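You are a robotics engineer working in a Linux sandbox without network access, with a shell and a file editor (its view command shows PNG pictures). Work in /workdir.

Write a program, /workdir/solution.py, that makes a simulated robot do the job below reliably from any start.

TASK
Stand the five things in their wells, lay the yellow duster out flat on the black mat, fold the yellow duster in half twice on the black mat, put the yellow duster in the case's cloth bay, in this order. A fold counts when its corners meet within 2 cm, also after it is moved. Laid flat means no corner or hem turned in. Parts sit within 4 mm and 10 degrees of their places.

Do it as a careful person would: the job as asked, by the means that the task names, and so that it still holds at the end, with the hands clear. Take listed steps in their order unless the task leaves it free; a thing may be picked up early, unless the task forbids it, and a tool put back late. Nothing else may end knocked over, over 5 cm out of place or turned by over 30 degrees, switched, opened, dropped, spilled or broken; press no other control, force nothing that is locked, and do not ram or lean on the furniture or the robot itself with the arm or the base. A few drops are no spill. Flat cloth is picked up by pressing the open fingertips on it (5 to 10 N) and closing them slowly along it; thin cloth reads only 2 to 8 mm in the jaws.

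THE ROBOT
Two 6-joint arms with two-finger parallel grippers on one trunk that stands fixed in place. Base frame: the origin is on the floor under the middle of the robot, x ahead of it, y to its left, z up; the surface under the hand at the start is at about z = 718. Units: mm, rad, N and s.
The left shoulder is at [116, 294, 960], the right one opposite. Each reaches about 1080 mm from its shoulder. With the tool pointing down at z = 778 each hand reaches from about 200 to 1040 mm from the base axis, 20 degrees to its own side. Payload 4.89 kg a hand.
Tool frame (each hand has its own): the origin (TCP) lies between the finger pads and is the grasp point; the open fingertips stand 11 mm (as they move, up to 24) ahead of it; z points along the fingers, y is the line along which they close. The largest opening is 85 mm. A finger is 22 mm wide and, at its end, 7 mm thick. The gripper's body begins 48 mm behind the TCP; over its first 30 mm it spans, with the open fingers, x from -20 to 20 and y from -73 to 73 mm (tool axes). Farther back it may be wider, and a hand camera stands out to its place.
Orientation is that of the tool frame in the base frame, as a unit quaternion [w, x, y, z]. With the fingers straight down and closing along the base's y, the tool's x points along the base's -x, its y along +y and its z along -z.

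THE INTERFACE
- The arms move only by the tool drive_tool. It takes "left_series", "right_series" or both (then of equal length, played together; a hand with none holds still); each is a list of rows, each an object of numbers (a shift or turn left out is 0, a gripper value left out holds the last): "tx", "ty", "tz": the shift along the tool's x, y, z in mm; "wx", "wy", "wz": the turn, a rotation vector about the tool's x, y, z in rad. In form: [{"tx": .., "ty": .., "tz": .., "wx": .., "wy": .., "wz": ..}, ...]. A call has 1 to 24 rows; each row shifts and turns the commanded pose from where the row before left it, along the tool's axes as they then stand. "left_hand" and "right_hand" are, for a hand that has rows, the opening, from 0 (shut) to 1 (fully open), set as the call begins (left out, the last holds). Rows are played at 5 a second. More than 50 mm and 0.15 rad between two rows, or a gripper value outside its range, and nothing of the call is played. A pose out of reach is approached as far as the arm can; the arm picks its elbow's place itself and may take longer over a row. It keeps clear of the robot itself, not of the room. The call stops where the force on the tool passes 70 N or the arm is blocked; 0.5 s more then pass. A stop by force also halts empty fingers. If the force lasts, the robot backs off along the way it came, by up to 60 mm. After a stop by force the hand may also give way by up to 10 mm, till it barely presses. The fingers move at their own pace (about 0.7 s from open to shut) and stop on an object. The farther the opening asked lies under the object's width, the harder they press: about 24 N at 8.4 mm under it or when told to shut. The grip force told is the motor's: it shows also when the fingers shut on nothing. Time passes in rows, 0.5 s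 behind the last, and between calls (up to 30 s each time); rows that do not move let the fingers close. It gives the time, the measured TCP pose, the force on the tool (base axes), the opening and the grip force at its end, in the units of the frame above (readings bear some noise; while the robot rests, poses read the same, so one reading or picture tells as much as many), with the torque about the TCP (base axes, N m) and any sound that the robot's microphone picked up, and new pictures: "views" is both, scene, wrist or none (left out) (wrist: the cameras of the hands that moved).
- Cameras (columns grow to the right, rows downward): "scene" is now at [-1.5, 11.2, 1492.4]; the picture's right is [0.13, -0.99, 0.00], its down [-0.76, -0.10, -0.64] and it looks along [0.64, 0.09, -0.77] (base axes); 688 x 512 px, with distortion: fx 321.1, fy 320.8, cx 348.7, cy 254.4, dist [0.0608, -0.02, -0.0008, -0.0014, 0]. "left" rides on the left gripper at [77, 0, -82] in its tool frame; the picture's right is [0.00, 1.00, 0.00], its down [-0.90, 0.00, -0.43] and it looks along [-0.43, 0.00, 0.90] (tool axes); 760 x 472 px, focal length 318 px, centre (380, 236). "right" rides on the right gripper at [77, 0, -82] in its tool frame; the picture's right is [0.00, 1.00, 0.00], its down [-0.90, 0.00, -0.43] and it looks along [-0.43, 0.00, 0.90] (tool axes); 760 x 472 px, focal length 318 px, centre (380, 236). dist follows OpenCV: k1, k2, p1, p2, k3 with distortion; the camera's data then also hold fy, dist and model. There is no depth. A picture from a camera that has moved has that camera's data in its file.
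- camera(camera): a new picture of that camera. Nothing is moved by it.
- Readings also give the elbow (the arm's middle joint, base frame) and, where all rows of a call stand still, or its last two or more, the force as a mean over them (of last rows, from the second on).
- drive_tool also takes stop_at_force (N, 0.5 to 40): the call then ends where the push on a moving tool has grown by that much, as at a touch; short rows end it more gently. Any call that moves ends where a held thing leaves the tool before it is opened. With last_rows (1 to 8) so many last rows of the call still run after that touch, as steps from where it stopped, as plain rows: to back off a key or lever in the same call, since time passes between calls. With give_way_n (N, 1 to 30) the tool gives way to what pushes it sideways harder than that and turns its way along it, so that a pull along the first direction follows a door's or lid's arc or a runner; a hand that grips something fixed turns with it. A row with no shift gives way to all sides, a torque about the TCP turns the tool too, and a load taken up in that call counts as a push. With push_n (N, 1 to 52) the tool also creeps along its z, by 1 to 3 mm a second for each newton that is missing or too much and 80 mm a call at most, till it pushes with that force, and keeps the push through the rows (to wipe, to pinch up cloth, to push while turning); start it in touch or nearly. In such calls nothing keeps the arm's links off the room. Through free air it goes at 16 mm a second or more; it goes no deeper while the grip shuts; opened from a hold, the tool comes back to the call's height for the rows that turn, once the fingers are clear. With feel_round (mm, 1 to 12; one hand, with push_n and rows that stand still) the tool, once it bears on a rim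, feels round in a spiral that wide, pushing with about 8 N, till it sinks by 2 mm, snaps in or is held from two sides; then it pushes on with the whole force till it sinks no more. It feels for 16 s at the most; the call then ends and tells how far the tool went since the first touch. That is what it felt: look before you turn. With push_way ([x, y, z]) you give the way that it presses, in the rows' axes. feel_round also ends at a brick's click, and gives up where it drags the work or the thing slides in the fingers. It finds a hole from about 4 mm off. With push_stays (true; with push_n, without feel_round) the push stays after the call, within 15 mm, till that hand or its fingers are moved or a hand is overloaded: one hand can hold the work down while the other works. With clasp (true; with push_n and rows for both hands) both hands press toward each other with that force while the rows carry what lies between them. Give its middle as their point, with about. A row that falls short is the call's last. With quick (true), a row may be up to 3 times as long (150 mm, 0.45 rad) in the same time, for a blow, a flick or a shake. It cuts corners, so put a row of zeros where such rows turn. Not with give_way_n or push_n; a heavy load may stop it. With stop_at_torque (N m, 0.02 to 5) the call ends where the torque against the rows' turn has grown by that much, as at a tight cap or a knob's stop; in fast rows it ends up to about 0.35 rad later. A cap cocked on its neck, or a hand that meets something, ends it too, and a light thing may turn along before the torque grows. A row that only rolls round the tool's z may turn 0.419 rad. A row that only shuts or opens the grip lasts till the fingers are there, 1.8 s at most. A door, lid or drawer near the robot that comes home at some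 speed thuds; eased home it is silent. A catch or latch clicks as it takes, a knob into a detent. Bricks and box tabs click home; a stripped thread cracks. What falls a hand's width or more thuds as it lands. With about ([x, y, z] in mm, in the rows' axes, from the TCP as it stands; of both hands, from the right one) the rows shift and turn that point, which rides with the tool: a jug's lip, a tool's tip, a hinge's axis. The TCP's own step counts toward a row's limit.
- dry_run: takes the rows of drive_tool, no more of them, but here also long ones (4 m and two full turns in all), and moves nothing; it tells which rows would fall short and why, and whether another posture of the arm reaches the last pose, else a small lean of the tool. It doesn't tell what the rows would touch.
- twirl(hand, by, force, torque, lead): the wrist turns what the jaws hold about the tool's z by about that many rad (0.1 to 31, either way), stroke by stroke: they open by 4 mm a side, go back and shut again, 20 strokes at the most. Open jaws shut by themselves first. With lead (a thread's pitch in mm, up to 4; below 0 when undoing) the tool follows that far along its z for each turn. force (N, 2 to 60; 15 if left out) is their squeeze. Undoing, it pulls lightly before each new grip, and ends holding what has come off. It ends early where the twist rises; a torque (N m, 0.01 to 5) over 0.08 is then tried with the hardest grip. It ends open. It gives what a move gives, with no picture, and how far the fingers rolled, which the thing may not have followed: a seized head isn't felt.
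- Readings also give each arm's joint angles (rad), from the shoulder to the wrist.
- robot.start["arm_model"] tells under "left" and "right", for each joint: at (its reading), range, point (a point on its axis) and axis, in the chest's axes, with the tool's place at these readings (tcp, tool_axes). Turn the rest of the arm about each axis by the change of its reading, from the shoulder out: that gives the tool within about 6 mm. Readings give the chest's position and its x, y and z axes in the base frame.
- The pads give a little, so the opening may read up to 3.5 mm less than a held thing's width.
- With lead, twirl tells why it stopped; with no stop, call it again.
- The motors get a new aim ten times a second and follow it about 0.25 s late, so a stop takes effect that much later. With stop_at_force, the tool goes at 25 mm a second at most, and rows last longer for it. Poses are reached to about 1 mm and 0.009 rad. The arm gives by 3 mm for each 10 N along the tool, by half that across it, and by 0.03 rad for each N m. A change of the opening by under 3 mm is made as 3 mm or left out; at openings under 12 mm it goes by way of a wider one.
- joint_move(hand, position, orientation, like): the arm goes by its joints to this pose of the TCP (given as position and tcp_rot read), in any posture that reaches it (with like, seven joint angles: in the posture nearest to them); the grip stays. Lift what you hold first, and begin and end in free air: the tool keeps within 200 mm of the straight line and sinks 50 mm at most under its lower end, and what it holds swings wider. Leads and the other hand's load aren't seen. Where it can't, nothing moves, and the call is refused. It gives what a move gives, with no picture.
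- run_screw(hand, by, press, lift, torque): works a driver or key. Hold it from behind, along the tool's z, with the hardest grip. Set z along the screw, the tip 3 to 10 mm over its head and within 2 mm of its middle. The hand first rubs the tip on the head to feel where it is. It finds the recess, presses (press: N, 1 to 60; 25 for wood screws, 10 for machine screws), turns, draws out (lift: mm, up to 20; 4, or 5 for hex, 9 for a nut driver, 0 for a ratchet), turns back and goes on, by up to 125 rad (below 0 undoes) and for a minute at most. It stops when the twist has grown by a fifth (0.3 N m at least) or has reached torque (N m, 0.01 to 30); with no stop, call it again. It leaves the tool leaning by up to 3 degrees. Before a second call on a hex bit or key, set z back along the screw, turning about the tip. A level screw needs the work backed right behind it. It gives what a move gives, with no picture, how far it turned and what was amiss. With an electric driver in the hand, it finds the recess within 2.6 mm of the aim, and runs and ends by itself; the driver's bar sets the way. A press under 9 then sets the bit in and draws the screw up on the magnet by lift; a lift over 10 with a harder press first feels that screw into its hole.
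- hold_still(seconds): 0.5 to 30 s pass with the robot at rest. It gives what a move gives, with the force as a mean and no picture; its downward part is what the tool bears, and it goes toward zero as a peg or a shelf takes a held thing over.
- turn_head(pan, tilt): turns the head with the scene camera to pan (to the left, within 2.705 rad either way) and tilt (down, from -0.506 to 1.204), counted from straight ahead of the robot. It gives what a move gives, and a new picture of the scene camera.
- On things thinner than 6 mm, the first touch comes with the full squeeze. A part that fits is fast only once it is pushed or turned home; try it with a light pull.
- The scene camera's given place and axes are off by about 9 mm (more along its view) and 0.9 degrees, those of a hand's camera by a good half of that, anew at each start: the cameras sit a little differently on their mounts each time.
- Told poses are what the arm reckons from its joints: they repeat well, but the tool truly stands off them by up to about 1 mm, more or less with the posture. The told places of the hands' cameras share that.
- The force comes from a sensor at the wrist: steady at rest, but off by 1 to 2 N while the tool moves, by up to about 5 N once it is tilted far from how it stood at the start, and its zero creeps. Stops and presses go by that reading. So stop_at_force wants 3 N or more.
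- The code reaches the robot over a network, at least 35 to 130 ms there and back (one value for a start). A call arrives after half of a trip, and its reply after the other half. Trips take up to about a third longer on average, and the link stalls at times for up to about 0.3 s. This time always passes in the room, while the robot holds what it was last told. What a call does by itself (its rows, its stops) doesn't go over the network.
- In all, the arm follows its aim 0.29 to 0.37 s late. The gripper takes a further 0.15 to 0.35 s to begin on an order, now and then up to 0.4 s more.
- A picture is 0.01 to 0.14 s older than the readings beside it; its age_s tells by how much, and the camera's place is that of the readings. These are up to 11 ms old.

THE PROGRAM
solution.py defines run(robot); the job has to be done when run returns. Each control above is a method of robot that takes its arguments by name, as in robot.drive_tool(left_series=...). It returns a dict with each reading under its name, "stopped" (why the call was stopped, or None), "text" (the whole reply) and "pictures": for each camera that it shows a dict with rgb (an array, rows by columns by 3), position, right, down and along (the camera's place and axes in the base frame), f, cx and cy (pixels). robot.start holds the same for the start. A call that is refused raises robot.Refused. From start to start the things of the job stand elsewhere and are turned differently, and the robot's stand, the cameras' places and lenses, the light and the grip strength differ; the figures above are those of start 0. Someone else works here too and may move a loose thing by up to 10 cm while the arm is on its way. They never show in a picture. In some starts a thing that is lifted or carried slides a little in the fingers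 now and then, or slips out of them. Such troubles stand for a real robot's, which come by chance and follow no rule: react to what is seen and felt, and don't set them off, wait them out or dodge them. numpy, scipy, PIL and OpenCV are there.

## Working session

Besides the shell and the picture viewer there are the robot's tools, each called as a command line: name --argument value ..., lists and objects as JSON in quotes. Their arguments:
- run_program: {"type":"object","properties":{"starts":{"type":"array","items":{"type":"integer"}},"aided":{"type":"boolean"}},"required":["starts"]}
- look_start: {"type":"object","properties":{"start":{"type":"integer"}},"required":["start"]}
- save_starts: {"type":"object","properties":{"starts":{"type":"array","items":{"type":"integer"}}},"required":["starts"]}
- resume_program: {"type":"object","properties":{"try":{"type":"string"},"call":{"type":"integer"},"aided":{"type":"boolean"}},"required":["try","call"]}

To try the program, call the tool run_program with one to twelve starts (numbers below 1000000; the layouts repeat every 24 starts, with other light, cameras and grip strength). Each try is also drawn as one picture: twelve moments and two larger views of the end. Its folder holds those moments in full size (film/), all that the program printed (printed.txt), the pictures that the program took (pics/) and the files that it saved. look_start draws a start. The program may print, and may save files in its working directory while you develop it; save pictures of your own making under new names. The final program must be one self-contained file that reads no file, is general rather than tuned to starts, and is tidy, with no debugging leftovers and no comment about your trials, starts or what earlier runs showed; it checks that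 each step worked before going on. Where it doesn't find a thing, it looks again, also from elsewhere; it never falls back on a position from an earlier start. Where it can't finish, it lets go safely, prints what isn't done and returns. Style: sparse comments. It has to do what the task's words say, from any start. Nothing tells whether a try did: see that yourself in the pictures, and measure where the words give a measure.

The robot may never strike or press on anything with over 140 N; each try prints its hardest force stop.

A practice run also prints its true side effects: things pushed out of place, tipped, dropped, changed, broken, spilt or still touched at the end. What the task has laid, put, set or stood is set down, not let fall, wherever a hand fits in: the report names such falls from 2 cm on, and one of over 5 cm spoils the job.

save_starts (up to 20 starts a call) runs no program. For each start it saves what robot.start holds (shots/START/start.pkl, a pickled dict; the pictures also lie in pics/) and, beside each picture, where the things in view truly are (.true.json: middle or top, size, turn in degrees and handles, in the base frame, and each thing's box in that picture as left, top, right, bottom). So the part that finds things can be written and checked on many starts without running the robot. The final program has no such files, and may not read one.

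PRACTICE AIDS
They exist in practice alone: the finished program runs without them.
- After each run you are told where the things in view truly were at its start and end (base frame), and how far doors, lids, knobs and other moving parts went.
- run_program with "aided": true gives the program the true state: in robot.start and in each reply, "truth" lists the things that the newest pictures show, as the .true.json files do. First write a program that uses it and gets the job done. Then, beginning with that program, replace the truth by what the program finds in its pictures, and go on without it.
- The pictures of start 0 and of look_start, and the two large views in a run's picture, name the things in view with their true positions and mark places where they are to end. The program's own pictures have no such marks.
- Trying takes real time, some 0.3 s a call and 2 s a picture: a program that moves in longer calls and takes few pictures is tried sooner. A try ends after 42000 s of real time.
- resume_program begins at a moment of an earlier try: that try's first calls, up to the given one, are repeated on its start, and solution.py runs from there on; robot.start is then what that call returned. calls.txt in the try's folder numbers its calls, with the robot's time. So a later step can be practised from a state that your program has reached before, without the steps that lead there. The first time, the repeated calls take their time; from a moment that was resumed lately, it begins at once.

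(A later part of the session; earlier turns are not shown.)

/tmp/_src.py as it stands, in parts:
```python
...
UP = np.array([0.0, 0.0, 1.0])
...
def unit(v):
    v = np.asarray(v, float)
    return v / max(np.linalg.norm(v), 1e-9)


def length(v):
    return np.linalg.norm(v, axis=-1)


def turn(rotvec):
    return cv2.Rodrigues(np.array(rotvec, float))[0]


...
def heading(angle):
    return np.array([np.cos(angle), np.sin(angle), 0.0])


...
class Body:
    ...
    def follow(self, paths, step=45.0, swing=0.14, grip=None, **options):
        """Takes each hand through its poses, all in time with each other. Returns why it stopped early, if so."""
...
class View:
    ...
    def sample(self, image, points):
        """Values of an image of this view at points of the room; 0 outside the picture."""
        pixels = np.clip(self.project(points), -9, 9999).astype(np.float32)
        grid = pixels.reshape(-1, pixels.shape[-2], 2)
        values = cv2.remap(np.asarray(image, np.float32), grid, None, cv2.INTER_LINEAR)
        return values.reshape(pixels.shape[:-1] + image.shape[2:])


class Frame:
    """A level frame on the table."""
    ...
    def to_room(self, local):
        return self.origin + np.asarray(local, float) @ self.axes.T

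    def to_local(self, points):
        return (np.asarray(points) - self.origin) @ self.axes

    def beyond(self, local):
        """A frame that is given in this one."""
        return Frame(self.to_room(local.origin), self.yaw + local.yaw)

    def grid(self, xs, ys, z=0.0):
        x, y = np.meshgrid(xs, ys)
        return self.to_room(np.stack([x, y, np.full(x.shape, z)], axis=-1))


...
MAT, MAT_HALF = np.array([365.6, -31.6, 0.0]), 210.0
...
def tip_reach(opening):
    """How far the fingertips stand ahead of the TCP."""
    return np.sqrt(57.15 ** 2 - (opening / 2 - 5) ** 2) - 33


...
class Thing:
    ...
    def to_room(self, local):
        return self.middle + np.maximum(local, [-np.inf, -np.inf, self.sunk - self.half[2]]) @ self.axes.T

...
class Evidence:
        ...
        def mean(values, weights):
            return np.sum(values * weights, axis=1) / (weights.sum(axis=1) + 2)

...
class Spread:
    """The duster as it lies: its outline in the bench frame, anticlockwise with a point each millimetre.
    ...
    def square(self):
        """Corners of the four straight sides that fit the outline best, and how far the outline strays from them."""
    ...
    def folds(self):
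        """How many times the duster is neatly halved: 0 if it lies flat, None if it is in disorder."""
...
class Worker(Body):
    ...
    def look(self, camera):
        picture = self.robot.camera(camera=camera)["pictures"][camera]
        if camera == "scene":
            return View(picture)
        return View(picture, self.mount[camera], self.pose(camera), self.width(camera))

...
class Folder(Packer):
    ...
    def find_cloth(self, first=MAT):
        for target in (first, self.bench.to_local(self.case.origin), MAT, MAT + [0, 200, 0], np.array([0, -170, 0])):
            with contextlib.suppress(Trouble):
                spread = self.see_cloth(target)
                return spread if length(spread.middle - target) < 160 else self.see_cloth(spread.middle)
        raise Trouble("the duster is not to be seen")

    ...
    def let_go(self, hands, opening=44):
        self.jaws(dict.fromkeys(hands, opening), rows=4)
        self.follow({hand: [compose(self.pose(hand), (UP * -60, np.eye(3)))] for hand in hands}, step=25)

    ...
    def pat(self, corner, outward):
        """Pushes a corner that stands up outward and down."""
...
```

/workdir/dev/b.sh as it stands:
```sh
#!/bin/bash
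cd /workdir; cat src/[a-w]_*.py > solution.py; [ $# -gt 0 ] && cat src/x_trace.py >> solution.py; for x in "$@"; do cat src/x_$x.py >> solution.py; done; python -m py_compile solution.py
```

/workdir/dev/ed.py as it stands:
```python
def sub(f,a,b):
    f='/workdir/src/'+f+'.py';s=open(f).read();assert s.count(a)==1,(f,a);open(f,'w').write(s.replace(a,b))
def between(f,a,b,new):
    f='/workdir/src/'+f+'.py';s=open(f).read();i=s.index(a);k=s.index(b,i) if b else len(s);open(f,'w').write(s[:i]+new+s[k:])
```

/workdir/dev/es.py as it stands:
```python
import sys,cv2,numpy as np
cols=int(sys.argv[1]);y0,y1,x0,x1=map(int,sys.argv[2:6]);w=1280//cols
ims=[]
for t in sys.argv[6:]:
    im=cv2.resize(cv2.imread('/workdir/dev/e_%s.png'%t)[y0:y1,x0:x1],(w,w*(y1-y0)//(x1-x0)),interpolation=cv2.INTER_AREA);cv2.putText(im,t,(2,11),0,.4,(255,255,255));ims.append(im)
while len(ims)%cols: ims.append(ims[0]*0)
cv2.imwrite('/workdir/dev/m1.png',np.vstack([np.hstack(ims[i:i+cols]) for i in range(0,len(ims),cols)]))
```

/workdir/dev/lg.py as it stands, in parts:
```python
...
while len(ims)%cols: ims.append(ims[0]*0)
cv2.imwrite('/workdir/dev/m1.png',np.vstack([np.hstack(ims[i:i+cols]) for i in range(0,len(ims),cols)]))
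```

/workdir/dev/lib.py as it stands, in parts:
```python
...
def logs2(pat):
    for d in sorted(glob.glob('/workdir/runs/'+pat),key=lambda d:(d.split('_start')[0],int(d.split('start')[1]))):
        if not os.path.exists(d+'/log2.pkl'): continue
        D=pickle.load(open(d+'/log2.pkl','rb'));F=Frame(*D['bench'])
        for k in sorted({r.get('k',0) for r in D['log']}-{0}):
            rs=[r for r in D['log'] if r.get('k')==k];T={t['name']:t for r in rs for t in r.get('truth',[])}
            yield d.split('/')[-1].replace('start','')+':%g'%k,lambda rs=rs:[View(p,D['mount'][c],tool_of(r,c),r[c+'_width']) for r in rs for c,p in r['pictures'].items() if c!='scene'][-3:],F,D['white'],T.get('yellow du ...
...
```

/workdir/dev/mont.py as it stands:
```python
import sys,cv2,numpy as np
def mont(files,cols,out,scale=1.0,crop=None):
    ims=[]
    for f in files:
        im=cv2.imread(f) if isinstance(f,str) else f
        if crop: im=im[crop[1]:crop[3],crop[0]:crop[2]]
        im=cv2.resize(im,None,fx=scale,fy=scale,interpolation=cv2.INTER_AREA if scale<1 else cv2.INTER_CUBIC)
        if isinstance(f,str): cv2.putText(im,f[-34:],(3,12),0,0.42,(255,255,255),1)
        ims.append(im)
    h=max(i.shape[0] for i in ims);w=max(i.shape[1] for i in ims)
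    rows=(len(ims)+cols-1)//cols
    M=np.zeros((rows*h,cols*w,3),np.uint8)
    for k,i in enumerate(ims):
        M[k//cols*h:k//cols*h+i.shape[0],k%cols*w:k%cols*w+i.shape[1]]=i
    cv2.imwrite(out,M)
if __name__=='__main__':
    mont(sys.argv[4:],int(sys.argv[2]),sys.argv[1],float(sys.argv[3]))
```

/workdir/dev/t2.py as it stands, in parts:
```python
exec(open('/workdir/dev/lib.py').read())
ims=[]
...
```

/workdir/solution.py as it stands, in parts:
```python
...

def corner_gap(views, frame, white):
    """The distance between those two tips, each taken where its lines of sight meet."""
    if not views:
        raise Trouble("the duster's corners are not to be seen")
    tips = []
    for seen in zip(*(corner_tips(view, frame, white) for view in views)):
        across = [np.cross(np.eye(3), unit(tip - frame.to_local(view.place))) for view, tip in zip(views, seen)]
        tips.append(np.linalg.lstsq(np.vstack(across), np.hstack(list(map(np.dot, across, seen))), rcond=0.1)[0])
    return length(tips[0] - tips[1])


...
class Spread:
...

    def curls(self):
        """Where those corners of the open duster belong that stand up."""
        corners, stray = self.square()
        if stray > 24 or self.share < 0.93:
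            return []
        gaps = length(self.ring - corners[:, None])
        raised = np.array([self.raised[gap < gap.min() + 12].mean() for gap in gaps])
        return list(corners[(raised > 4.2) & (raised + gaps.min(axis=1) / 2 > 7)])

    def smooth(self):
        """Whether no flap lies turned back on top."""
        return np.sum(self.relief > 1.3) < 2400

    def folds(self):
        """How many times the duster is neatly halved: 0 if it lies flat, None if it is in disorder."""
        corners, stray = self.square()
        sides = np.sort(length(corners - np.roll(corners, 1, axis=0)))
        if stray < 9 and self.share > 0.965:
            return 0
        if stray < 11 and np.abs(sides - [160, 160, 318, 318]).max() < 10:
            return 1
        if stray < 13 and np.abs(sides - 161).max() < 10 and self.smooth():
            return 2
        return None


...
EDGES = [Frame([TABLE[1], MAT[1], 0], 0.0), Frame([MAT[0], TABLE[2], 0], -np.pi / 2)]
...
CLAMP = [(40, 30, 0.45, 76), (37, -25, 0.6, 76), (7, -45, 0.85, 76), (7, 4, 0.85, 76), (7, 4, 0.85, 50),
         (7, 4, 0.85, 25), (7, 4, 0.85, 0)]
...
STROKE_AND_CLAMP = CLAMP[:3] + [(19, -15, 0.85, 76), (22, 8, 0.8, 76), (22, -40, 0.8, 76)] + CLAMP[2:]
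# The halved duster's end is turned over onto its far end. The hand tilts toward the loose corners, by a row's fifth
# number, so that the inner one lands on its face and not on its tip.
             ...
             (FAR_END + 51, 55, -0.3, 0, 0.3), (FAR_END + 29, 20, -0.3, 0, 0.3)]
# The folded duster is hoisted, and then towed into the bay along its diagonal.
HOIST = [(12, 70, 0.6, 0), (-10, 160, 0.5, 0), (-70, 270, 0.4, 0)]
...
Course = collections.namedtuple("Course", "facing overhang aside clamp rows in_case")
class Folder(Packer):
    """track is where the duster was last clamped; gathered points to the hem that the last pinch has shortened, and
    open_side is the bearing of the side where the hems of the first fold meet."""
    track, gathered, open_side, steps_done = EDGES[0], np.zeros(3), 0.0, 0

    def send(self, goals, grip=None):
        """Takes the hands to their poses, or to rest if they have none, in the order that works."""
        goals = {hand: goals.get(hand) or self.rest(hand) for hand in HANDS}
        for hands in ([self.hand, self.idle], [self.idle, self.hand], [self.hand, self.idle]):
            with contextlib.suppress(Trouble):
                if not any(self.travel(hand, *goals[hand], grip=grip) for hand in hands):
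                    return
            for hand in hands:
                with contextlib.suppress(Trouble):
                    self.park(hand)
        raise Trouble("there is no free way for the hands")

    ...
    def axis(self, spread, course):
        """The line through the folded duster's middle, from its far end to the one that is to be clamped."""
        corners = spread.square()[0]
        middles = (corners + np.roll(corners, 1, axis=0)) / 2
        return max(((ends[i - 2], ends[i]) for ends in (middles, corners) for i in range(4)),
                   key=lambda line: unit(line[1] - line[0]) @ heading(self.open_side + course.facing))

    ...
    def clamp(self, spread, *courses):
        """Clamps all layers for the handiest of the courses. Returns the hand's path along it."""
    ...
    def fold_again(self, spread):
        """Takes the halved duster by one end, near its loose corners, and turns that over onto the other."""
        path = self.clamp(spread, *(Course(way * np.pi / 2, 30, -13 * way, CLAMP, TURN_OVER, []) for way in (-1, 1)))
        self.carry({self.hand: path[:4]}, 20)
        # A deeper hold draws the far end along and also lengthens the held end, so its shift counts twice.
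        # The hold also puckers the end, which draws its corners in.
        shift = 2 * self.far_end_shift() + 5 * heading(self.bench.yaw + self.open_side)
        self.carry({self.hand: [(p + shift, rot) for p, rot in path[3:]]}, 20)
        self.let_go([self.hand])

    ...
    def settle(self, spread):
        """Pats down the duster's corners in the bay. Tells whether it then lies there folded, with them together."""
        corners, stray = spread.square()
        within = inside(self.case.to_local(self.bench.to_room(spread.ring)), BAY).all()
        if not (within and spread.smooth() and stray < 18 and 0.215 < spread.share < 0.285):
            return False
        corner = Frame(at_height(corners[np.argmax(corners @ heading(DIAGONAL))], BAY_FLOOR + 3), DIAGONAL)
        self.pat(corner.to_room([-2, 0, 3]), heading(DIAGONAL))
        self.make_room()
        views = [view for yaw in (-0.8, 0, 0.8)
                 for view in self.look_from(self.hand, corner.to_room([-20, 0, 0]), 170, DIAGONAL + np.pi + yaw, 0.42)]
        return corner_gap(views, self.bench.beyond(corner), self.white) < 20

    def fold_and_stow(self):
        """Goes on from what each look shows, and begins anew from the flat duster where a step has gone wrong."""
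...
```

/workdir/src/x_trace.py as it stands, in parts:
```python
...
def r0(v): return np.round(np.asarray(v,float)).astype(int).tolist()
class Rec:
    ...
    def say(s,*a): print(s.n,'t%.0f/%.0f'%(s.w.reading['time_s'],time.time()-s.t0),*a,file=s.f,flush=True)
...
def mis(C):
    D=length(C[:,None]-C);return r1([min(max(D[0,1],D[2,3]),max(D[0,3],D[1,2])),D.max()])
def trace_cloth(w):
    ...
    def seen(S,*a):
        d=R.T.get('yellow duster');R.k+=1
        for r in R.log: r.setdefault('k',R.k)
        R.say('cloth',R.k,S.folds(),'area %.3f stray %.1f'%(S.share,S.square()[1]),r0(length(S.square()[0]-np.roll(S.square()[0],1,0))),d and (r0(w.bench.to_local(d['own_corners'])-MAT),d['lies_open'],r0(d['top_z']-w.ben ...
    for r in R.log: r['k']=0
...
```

```bash
cd /workdir && ls -laS runs/*/log2.pkl | awk '$5>1e6{printf "%s:%dM ",$9,$5/1e6}' | sed 's/runs\///g;s/\/log2.pkl//g;s/_start/_/g'; cat > dev/t90.py <<'E'
exec(open('/workdir/dev/lib.py').read())
ims=[]
for tag,V,F,white,T in logs2('*'):
    if not T or not .2<T['lies_open']<.31: continue
    V=V();mid=F.to_local(T['centre'])
    if len(V)<2 or F.to_local(V[0].place)[2]<290: continue
    try: S=Spread(V,F,white,3 if mid[0]>150 else 20)
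    except Trouble: continue
    c,st=S.square();sides=length(c-np.roll(c,1,0))
    if st<13 and np.abs(sides-161).max()<10:
        C=np.array(T['own_corners']);n=np.sum(S.relief>1.3);D=length(C[:,None]-C).max()
        print(tag,'bay'*int(mid[0]<150),round(D),n,np.sum(S.relief>2.5),np.sum(S.relief>4),end=' | ')
        if n>1300:
            im=V[1].sample(V[1].smooth,Frame(F.to_room(S.middle),F.yaw).grid(np.arange(-100,100),np.arange(-100,100),4))[...,::-1].astype(np.uint8).copy();cv2.putText(im,tag,(2,11),0,.4,(255,255,255))
            x,y=(S.middle[:2]-S.low).astype(int)+100;r=np.pad(S.relief,100)[y-100:y+100,x-100:x+100]
            ims.append(np.vstack([im,np.uint8(np.clip(r*60,0,255))[...,None].repeat(3,2)]))
cv2.imwrite('dev/m1.png',np.hstack(ims[-7:]))
E
python dev/t90.py 2>&1 | tail -5
```

```text
129_4037:87M 129_4039:51M 129_4034:48M 129_4038:45M 129_4043:44M 129_4036:44M 129_4041:37M 026_29:37M 022_21:36M 021_7:35M 129_4032:35M 026_1:33M 022_22:32M 026_36:31M 129_4033:31M 025_0:30M 123_5066:28M 024_2:28M 024_1:28M 024_16:28M 026_16:28M 129_4040:28M 024_22:28M 024_3:28M 024_0:28M 022_14:25M 021_0:25M 129_4035:24M 122_5066:24M 022_19:21M 022_1:21M 129_4042:20M 026_2:15M 023_2:15M 023_1:15M 023_16:15M 023_0:15M 050_1008:11M 032_106:11M 033_106:11M 034_106:11M 035_106:11M 036_106:11M 023_3:11M 023_22:11M 052_3002:8M 030_106:7M 027_100:3M   File "/workdir/dev/t90.py", line 3, in <module>
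    for tag,V,F,white,T in logs2('*'):
                           ~~~~~^^^^^
  File "<string>", line 56, in logs2
KeyError: 'log'
```

View /workdir/dev/m1.png

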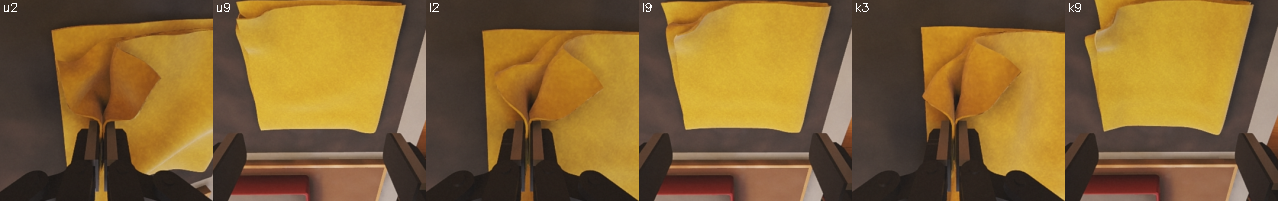

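```bash
cd /workdir && sed -i "s/logs2('\*')/logs2('12[29]*')/" dev/t90.py && python dev/t90.py 2>&1 | tail -5; grep -A9 "fold fold$" runs/129_start4037/trace.txt | cut -c1-200
```

```text
122_5066:4  44 909 482 33 | 122_5066:6 bay 35 279 223 171 | 129_4032:6  7 62 0 0 | 129_4032:8 bay 9 0 0 0 | 129_4034:10  20 500 16 0 | 129_4034:12 bay 9 6 0 0 | 129_4037:7  19 3460 874 159 | 129_4037:8  25 3150 826 199 | 129_4038:9  14 942 78 33 | 129_4038:11 bay 11 162 73 10 | 129_4039:11  18 435 0 0 | 129_4039:13 bay 14 184 12 0 | 129_4041:6  7 146 0 0 | 129_4041:8 bay 8 115 1 0 | 129_4043:8  20 1979 512 196 | 129_4043:10 bay 17 263 105 12 | 98 t282/681 fold fold
109 t306/702 cloth 5 1 area 0.521 stray 4.9 [321, 162, 316, 160] ([[160, -49, 6], [-154, -52, 4], [-161, -49, 2], [154, -44, 4]], 0.5, 10, [7.9, 320.5])
128 t351/783 cloth 6 None area 0.446 stray 3.9 [277, 158, 278, 159] ([[-179, -268, -18], [-187, 36, 4], [-184, 42, 2], [-174, -265, -17]], 0.5, 9, [7.0, 310.7])
136 t368/817 pinch [('l', [-122, -272, 21], 2.9)]
136 t368/817 carry splay -89 11
137 t371/836 carry [('l', [-124, -198, 149], 50)]
139 t372/845 carry aimed -6.5 [[-55, -75, 148], [-223, -80, 5], [-228, -79, 2], [-54, -66, 140]]
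140 t376/863 carry [('l', [-136, -36, 39], 33)]
142 t379/879 fold fold_again
153 t401/898 cloth 7 None area 0.272 stray 6.3 [165, 161, 158, 170] ([[-179, -10, 6], [-188, -24, 4], [-185, -18, 2], [-179, -29, 7]], 0.28, 40, [16.6, 19.1])
```

View /workdir/dev/m1.png

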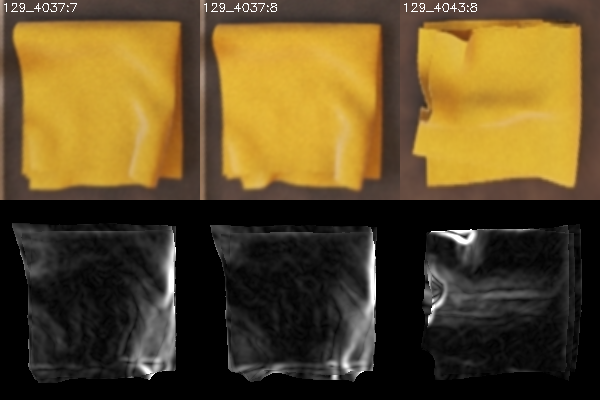

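```bash
cd /workdir && cat > dev/exp.py <<'E'
w.track=Frame([MAT[0]-110,-278,0],np.radians(-89));w.open_side=np.pi
lat=heading(w.bench.yaw+w.open_side);T=w.bench.beyond(w.track);shift=-13*T.axes[:,0]+5*lat
p0,rot0=w.pose(w.hand);tip0=T.to_local(p0+rot0[:,2]*tip_reach(0))
def pose(x,z,lean,tilt):
    rot=T.axes@turn([0,lean,0])@turn([tilt,0,0])@T.axes.T@rot0
    return T.to_room([x,tip0[1],z])-rot[:,2]*tip_reach(0)+shift,rot
k,rows=args
w.follow({w.hand:[pose(*r) for r in rows]},step=20);w.let_go([w.hand])
for i in range(2):
    S=w.find_cloth();d=R.T['yellow duster'];C=w.track.to_local(w.bench.to_local(d['own_corners']));print(r0(C),mis(C),'top',r0(d['top_z']-w.bench.origin[2]),np.sum(S.relief>1.3),S.folds())
    v=w.look(w.hand);cv2.imwrite('/workdir/dev/e_%s%d.png'%(k,i),v.sample(v.smooth,Frame(w.bench.to_room(S.middle),w.bench.yaw).grid(np.arange(-100,100),np.arange(-100,100),4))[...,::-1].astype(np.uint8))
    if i or np.sum(S.relief>1.3)<1500: break
    spot=np.append(np.median(np.argwhere(S.relief>1.3),0)[::-1]+S.low,0);print(r0(spot-S.middle));u=unit(spot-S.middle);w.pat(spot+UP*3+u*8,u)
E
cat > dev/which <<'E'
129_start4037 ('o',[(-111,95,-.3,0),(-170,55,-.3,0),(-192,26,-.3,0)])
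129_start4037 ('n',[(-111,95,-.3,.15),(-170,55,-.3,.3),(-192,20,-.3,.3)])
E
dev/b.sh h z; sed -n 139,140p runs/129_start4037/calls.txt
```

```text
139 372.4 s camera
140 375.6 s drive_tool
```

resume_program --try "129_start4037" --call 139 --aided true

```text
start 4037: the program ran to its end; ended at 433 s after 29 calls; force stops 0; side effects: none; picture: runs/130_start4037/film.png
truly, at the start (base frame, mm): brass slide middle [828.0, 479.0, 745.0], turned 26.0 degrees; fret paste tin middle [807.0, 389.0, 747.0], turned 176.0 degrees; pocket tuner middle [641.0, 182.0, 750.0], turned -132.0 degrees; gloss cleaner bottle middle [675.0, 233.0, 769.0], turned -123.0 degrees; string oil bottle middle [623.0, 127.0, 761.0], turned -153.0 degrees; yellow duster middle [626.0, -118.0, 734.0], its own corners [[565.0, -161.0, 716.0], [635.0, -106.0, 716.0], [752.0, -70.0, 716.0], [596.0, -171.0, 727.0]], 27% lying open; black mat top [556.0, -129.0, 715.0], turned 47.0 degrees; case's cloth bay top [831.0, 114.0, 732.0], turned -133.0 degrees; care case job board middle [836.0, 204.0, 721.0], turned -133.0 degrees; care case middle [879.0, 165.0, 743.0], turned -133.0 degrees; hand microphone middle [794.0, 614.0, 769.0], turned 50.0 degrees; coiled lead middle [837.0, -401.0, 1275.0], turned -133.0 degrees
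truly, at the end (base frame, mm): pocket tuner middle [641.0, 182.0, 750.0], turned -132.0 degrees; gloss cleaner bottle middle [675.0, 233.0, 769.0], turned -123.0 degrees; string oil bottle middle [623.0, 127.0, 761.0], turned -153.0 degrees; yellow duster middle [566.0, 15.0, 719.0], its own corners [[678.0, 14.0, 721.0], [668.0, 23.0, 718.0], [670.0, 17.0, 716.0], [666.0, 23.0, 721.0]], 27% lying open; black mat top [556.0, -129.0, 715.0], turned 47.0 degrees; case's cloth bay top [831.0, 114.0, 732.0], turned -133.0 degrees; coiled lead middle [848.0, -534.0, 1125.0], turned -43.0 degrees; coiled lead middle [837.0, -401.0, 1275.0], turned -133.0 degrees
truly, parts that move: cassette winder crank turns from 0 (shut) to 360 (open) degrees: -0 at the start, -0 to -0 on the way, -0 at the end
129_start4037 ('o',[(-111,95,-.3,0),(-170,55,-.3,0),(-192,26,-.3,0)])
[[-237, -74, 8], [-224, -74, 4], [-229, -71, 2], [-223, -72, 7]] [14.0, 14.5] top 27 1890 2
[68, -17, 0]
[[-237, -74, 7], [-223, -74, 4], [-229, -71, 2], [-222, -72, 7]] [13.8, 15.0] top 28 1118 2
```

resume_program --try "129_start4037" --call 139 --aided true

```text
start 4037: the program ran to its end; ended at 433 s after 29 calls; force stops 0; side effects: none; picture: runs/131_start4037/film.png
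truly, at the start (base frame, mm): brass slide middle [828.0, 479.0, 745.0], turned 26.0 degrees; fret paste tin middle [807.0, 389.0, 747.0], turned 176.0 degrees; pocket tuner middle [641.0, 182.0, 750.0], turned -132.0 degrees; gloss cleaner bottle middle [675.0, 233.0, 769.0], turned -123.0 degrees; string oil bottle middle [623.0, 127.0, 761.0], turned -153.0 degrees; yellow duster middle [626.0, -118.0, 734.0], its own corners [[565.0, -161.0, 716.0], [635.0, -106.0, 716.0], [752.0, -70.0, 716.0], [596.0, -171.0, 727.0]], 27% lying open; black mat top [556.0, -129.0, 715.0], turned 47.0 degrees; case's cloth bay top [831.0, 114.0, 732.0], turned -133.0 degrees; care case job board middle [836.0, 204.0, 721.0], turned -133.0 degrees; care case middle [879.0, 165.0, 743.0], turned -133.0 degrees; hand microphone middle [794.0, 614.0, 769.0], turned 50.0 degrees; coiled lead middle [837.0, -401.0, 1275.0], turned -133.0 degrees
truly, at the end (base frame, mm): pocket tuner middle [641.0, 182.0, 750.0], turned -132.0 degrees; gloss cleaner bottle middle [675.0, 233.0, 769.0], turned -123.0 degrees; string oil bottle middle [623.0, 127.0, 761.0], turned -153.0 degrees; yellow duster middle [565.0, 13.0, 721.0], its own corners [[674.0, 10.0, 720.0], [669.0, 23.0, 718.0], [671.0, 17.0, 716.0], [655.0, 12.0, 721.0]], 26% lying open; black mat top [556.0, -129.0, 715.0], turned 47.0 degrees; case's cloth bay top [831.0, 114.0, 732.0], turned -133.0 degrees; coiled lead middle [848.0, -534.0, 1125.0], turned -43.0 degrees; coiled lead middle [837.0, -401.0, 1275.0], turned -133.0 degrees
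129_start4037 ('n',[(-111,95,-.3,.15),(-170,55,-.3,.3),(-192,20,-.3,.3)])
[[-236, -68, 7], [-224, -74, 4], [-229, -71, 2], [-218, -68, 7]] [14.2, 18.4] top 41 3464 None
[59, 27, 0]
[[-236, -68, 6], [-224, -74, 4], [-229, -71, 2], [-221, -57, 7]] [17.5, 19.1] top 34 3533 None
```

```bash
cd /workdir; python dev/es.py 6 0 200 0 200 $(ls dev/e_[on][01].png | sed 's/dev.e_//;s/.png//'); cat > dev/t91.py <<'E'
exec(open('/workdir/dev/lib.py').read())
for tag,V,F,white,T in logs2('12[29]*'):
    if not T or T['lies_open']<.95: continue
    S=Spread(V(),F,white)
    if S.folds()!=0: continue
    C=F.to_local(T['own_corners']);gaps=length(S.ring-C[:,None]*[1,1,0])
    print(tag,*['%d:%.1f'%(c[2],S.raised[g<g.min()+12].mean()) for c,g in zip(C,gaps)])
E
python dev/t91.py
```

```text
122_5066:1 12:5.1 12:6.7 10:5.1 11:5.9
129_4032:3 1:3.7 1:0.8 1:0.5 1:1.6
129_4033:7 0:1.2 3:2.8 0:1.5 0:4.5
129_4034:7 4:1.5 5:1.7 1:0.9 1:2.3
129_4036:11 0:1.2 12:3.4 0:1.5 0:6.5
129_4037:4 1:1.1 1:1.7 1:0.9 1:2.2
129_4038:6 2:2.1 3:1.8 4:1.8 8:3.6
129_4039:8 1:2.3 11:5.4 1:0.6 5:3.1
129_4040:6 0:0.8 0:0.7 0:0.5 0:4.2
129_4041:3 1:2.4 5:2.3 1:2.2 1:3.2
129_4042:3 0:9.9 0:0.6 0:0.7 0:1.4
129_4043:5 12:4.1 3:1.6 0:1.6 0:2.3
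```

View /workdir/dev/m1.png

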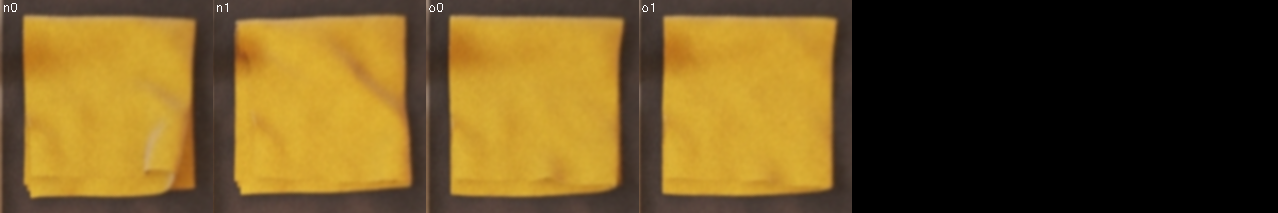

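```bash
cd /workdir && python - <<'E'
exec(open('dev/ed.py').read())
f='e_cloth'
between(f,'    def curls(self):','    def folds(self):','''    def raised_at(self, corners):
        return np.array([self.raised[gap < gap.min() + 12].mean() for gap in length(self.ring - corners[:, None])])

    def curls(self):
        """Where those corners of the open duster belong that stand up."""
        corners, stray = self.square()
        if stray > 24 or self.share < 0.93:
            return []
        raised, short = self.raised_at(corners), length(self.ring - corners[:, None]).min(axis=1)
        return list(corners[(raised > 4.2) & (raised + short / 2 > 7)])

    def rough_area(self):
        """How much of the top shows wrinkles, or the edges of a flap that lies turned back."""
        return np.sum(self.relief > 1.3)

''')
sub(f,'and self.smooth():','and self.rough_area() < 4000:')
f='h_fold'
sub(f,'spread.smooth()','spread.rough_area() < 2400')
between(f,"# The halved duster's end is turned over","# The folded duster is hoisted",'''# The halved duster's end is turned over onto its far end. If the corners are curled, the hand also tilts toward them,
# by a row's fifth number, so that the inner one lands on its face and not on its tip.
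FAR_END = -221
TURN_OVER = [(12, 70, 0.5, 0), (12, 130, 0.25, 0), (-48, 128, 0, 0), (FAR_END + 110, 95, -0.3, 0),
             (FAR_END + 51, 55, -0.3, 0), (FAR_END + 29, 26, -0.3, 0)]
TILT_OVER = TURN_OVER[:4] + [(FAR_END + 51, 55, -0.3, 0, 0.3), (FAR_END + 29, 19, -0.3, 0, 0.3)]
''')
between(f,'    """track is where','    def send(','''    """track is where the duster was last clamped; gathered points to the hem that the last pinch has shortened;
    open_side is the bearing of the side where the hems of the first fold meet; curled tells of creased corners."""
    track, gathered, open_side, curled, steps_done = EDGES[0], np.zeros(3), 0.0, False, 0

''')
sub(f,'''        corners = spread.square()[0]
        middles = (corners + np.roll(corners, 1, axis=0)) / 2 + 2''','''        corners = spread.square()[0]
        self.curled = np.sum(spread.raised_at(corners) > 4.4) > 1
        middles = (corners + np.roll(corners, 1, axis=0)) / 2 + 2''')
sub(f,'''        path = self.clamp(spread, *(Course(way * np.pi / 2, 30, -13 * way, CLAMP, TURN_OVER, []) for way in (-1, 1)))''','''        rows = TILT_OVER if self.curled else TURN_OVER
        path = self.clamp(spread, *(Course(side * np.pi / 2, 30, -13 * side, CLAMP, rows, []) for side in (-1, 1)))''')
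E
cat > dev/exp.py <<'E'
trace_cloth(w);cg=corner_gap
def gap(*a):
    g=cg(*a);R.say('gap',round(g,1));return g
G['corner_gap']=gap
def stop(*a): raise KeyError
w.shake_out=stop
try: w.fold_and_stow()
except KeyError: print('would shake')
finally: print(w.curled,''.join(l.split(None,2)[2] for l in open('trace.txt') if 'carry [' not in l).replace(', ',','))
E
dev/b.sh; awk 'length>120' solution.py; dev/b.sh h z; echo "117_start5066 0" > dev/which
```

```text
(no output)
```

resume_program --try "117_start5066" --call 360 --aided true

```text
start 5066: the program ran to its end; ended at 1156 s after 93 calls; force stops 0; side effects: none; picture: runs/132_start5066/film.png
truly, at the start (base frame, mm): brass slide middle [891.0, 712.0, 769.0], turned -7.0 degrees; fret paste tin middle [745.0, 631.0, 755.0], turned 176.0 degrees; pocket tuner middle [695.0, 530.0, 762.0], turned 135.0 degrees; gloss cleaner bottle middle [848.0, 615.0, 782.0], turned 31.0 degrees; string oil bottle middle [640.0, 504.0, 773.0], turned 66.0 degrees; yellow duster middle [562.0, 132.0, 747.0], its own corners [[488.0, 71.0, 728.0], [568.0, 127.0, 730.0], [678.0, 170.0, 728.0], [555.0, 33.0, 728.0]], 30% lying open; black mat top [541.0, 158.0, 727.0], turned 41.0 degrees; case's cloth bay top [836.0, 375.0, 744.0], turned -139.0 degrees; coiled lead middle [794.0, -272.0, 1137.0], turned -49.0 degrees; coiled lead middle [795.0, -138.0, 1287.0], turned -139.0 degrees
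truly, at the end (base frame, mm): brass slide middle [937.0, 479.0, 781.0], turned -32.0 degrees; fret paste tin middle [990.0, 526.0, 771.0], turned 84.0 degrees; pocket tuner middle [923.0, 556.0, 774.0], turned 42.0 degrees; gloss cleaner bottle middle [1042.0, 470.0, 794.0], turned 22.0 degrees; string oil bottle middle [991.0, 424.0, 785.0], turned 46.0 degrees; yellow duster middle [530.0, 291.0, 732.0], its own corners [[483.0, 262.0, 734.0], [528.0, 192.0, 738.0], [523.0, 184.0, 737.0], [523.0, 187.0, 728.0]], 27% lying open; black mat top [541.0, 158.0, 727.0], turned 41.0 degrees; case's cloth bay top [836.0, 375.0, 744.0], turned -139.0 degrees; coiled lead middle [795.0, -138.0, 1287.0], turned -139.0 degrees; coiled lead middle [794.0, -272.0, 1137.0], turned -49.0 degrees
117_start5066 0
would shake
True cloth 1 0 area 1.021 stray 4.7 [317,319,316,317] ([[-154,159,13],[-148,-149,13],[167,-146,11],[160,165,12]],1.0,17,[311.4,443.3])
pat
pat
cloth 2 0 area 1.021 stray 4.5 [317,319,316,317] ([[-154,159,13],[-148,-149,12],[167,-146,11],[160,165,12]],1.0,17,[311.4,443.3])
pinch [('l',[-133,6,26],2.5),('r',[143,8,26],2.5)]
fold fold
cloth 3 1 area 0.519 stray 4.5 [158,322,161,319] ([[42,-161,1],[43,-153,13],[42,160,13],[40,157,1]],0.52,19,[14.8,321.2])
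cloth 4 None area 0.448 stray 3.2 [275,159,277,160] ([[-6,-258,-28],[-27,-268,23],[-9,41,13],[-10,39,1]],0.51,23,[55.9,309.2])
pinch [('l',[-72,-272,20],3.2)]
carry splay -89 11
carry aimed 6.5 [[-10,52,128],[-86,29,126],[-211,79,13],[-209,79,1]]
fold fold_again
cloth 5 None area 0.264 stray 4.6 [162,161,161,161] ([[-26,-117,7],[-13,-34,11],[-4,-32,10],[-6,-34,1]],0.27,32,[83.3,87.7])
```

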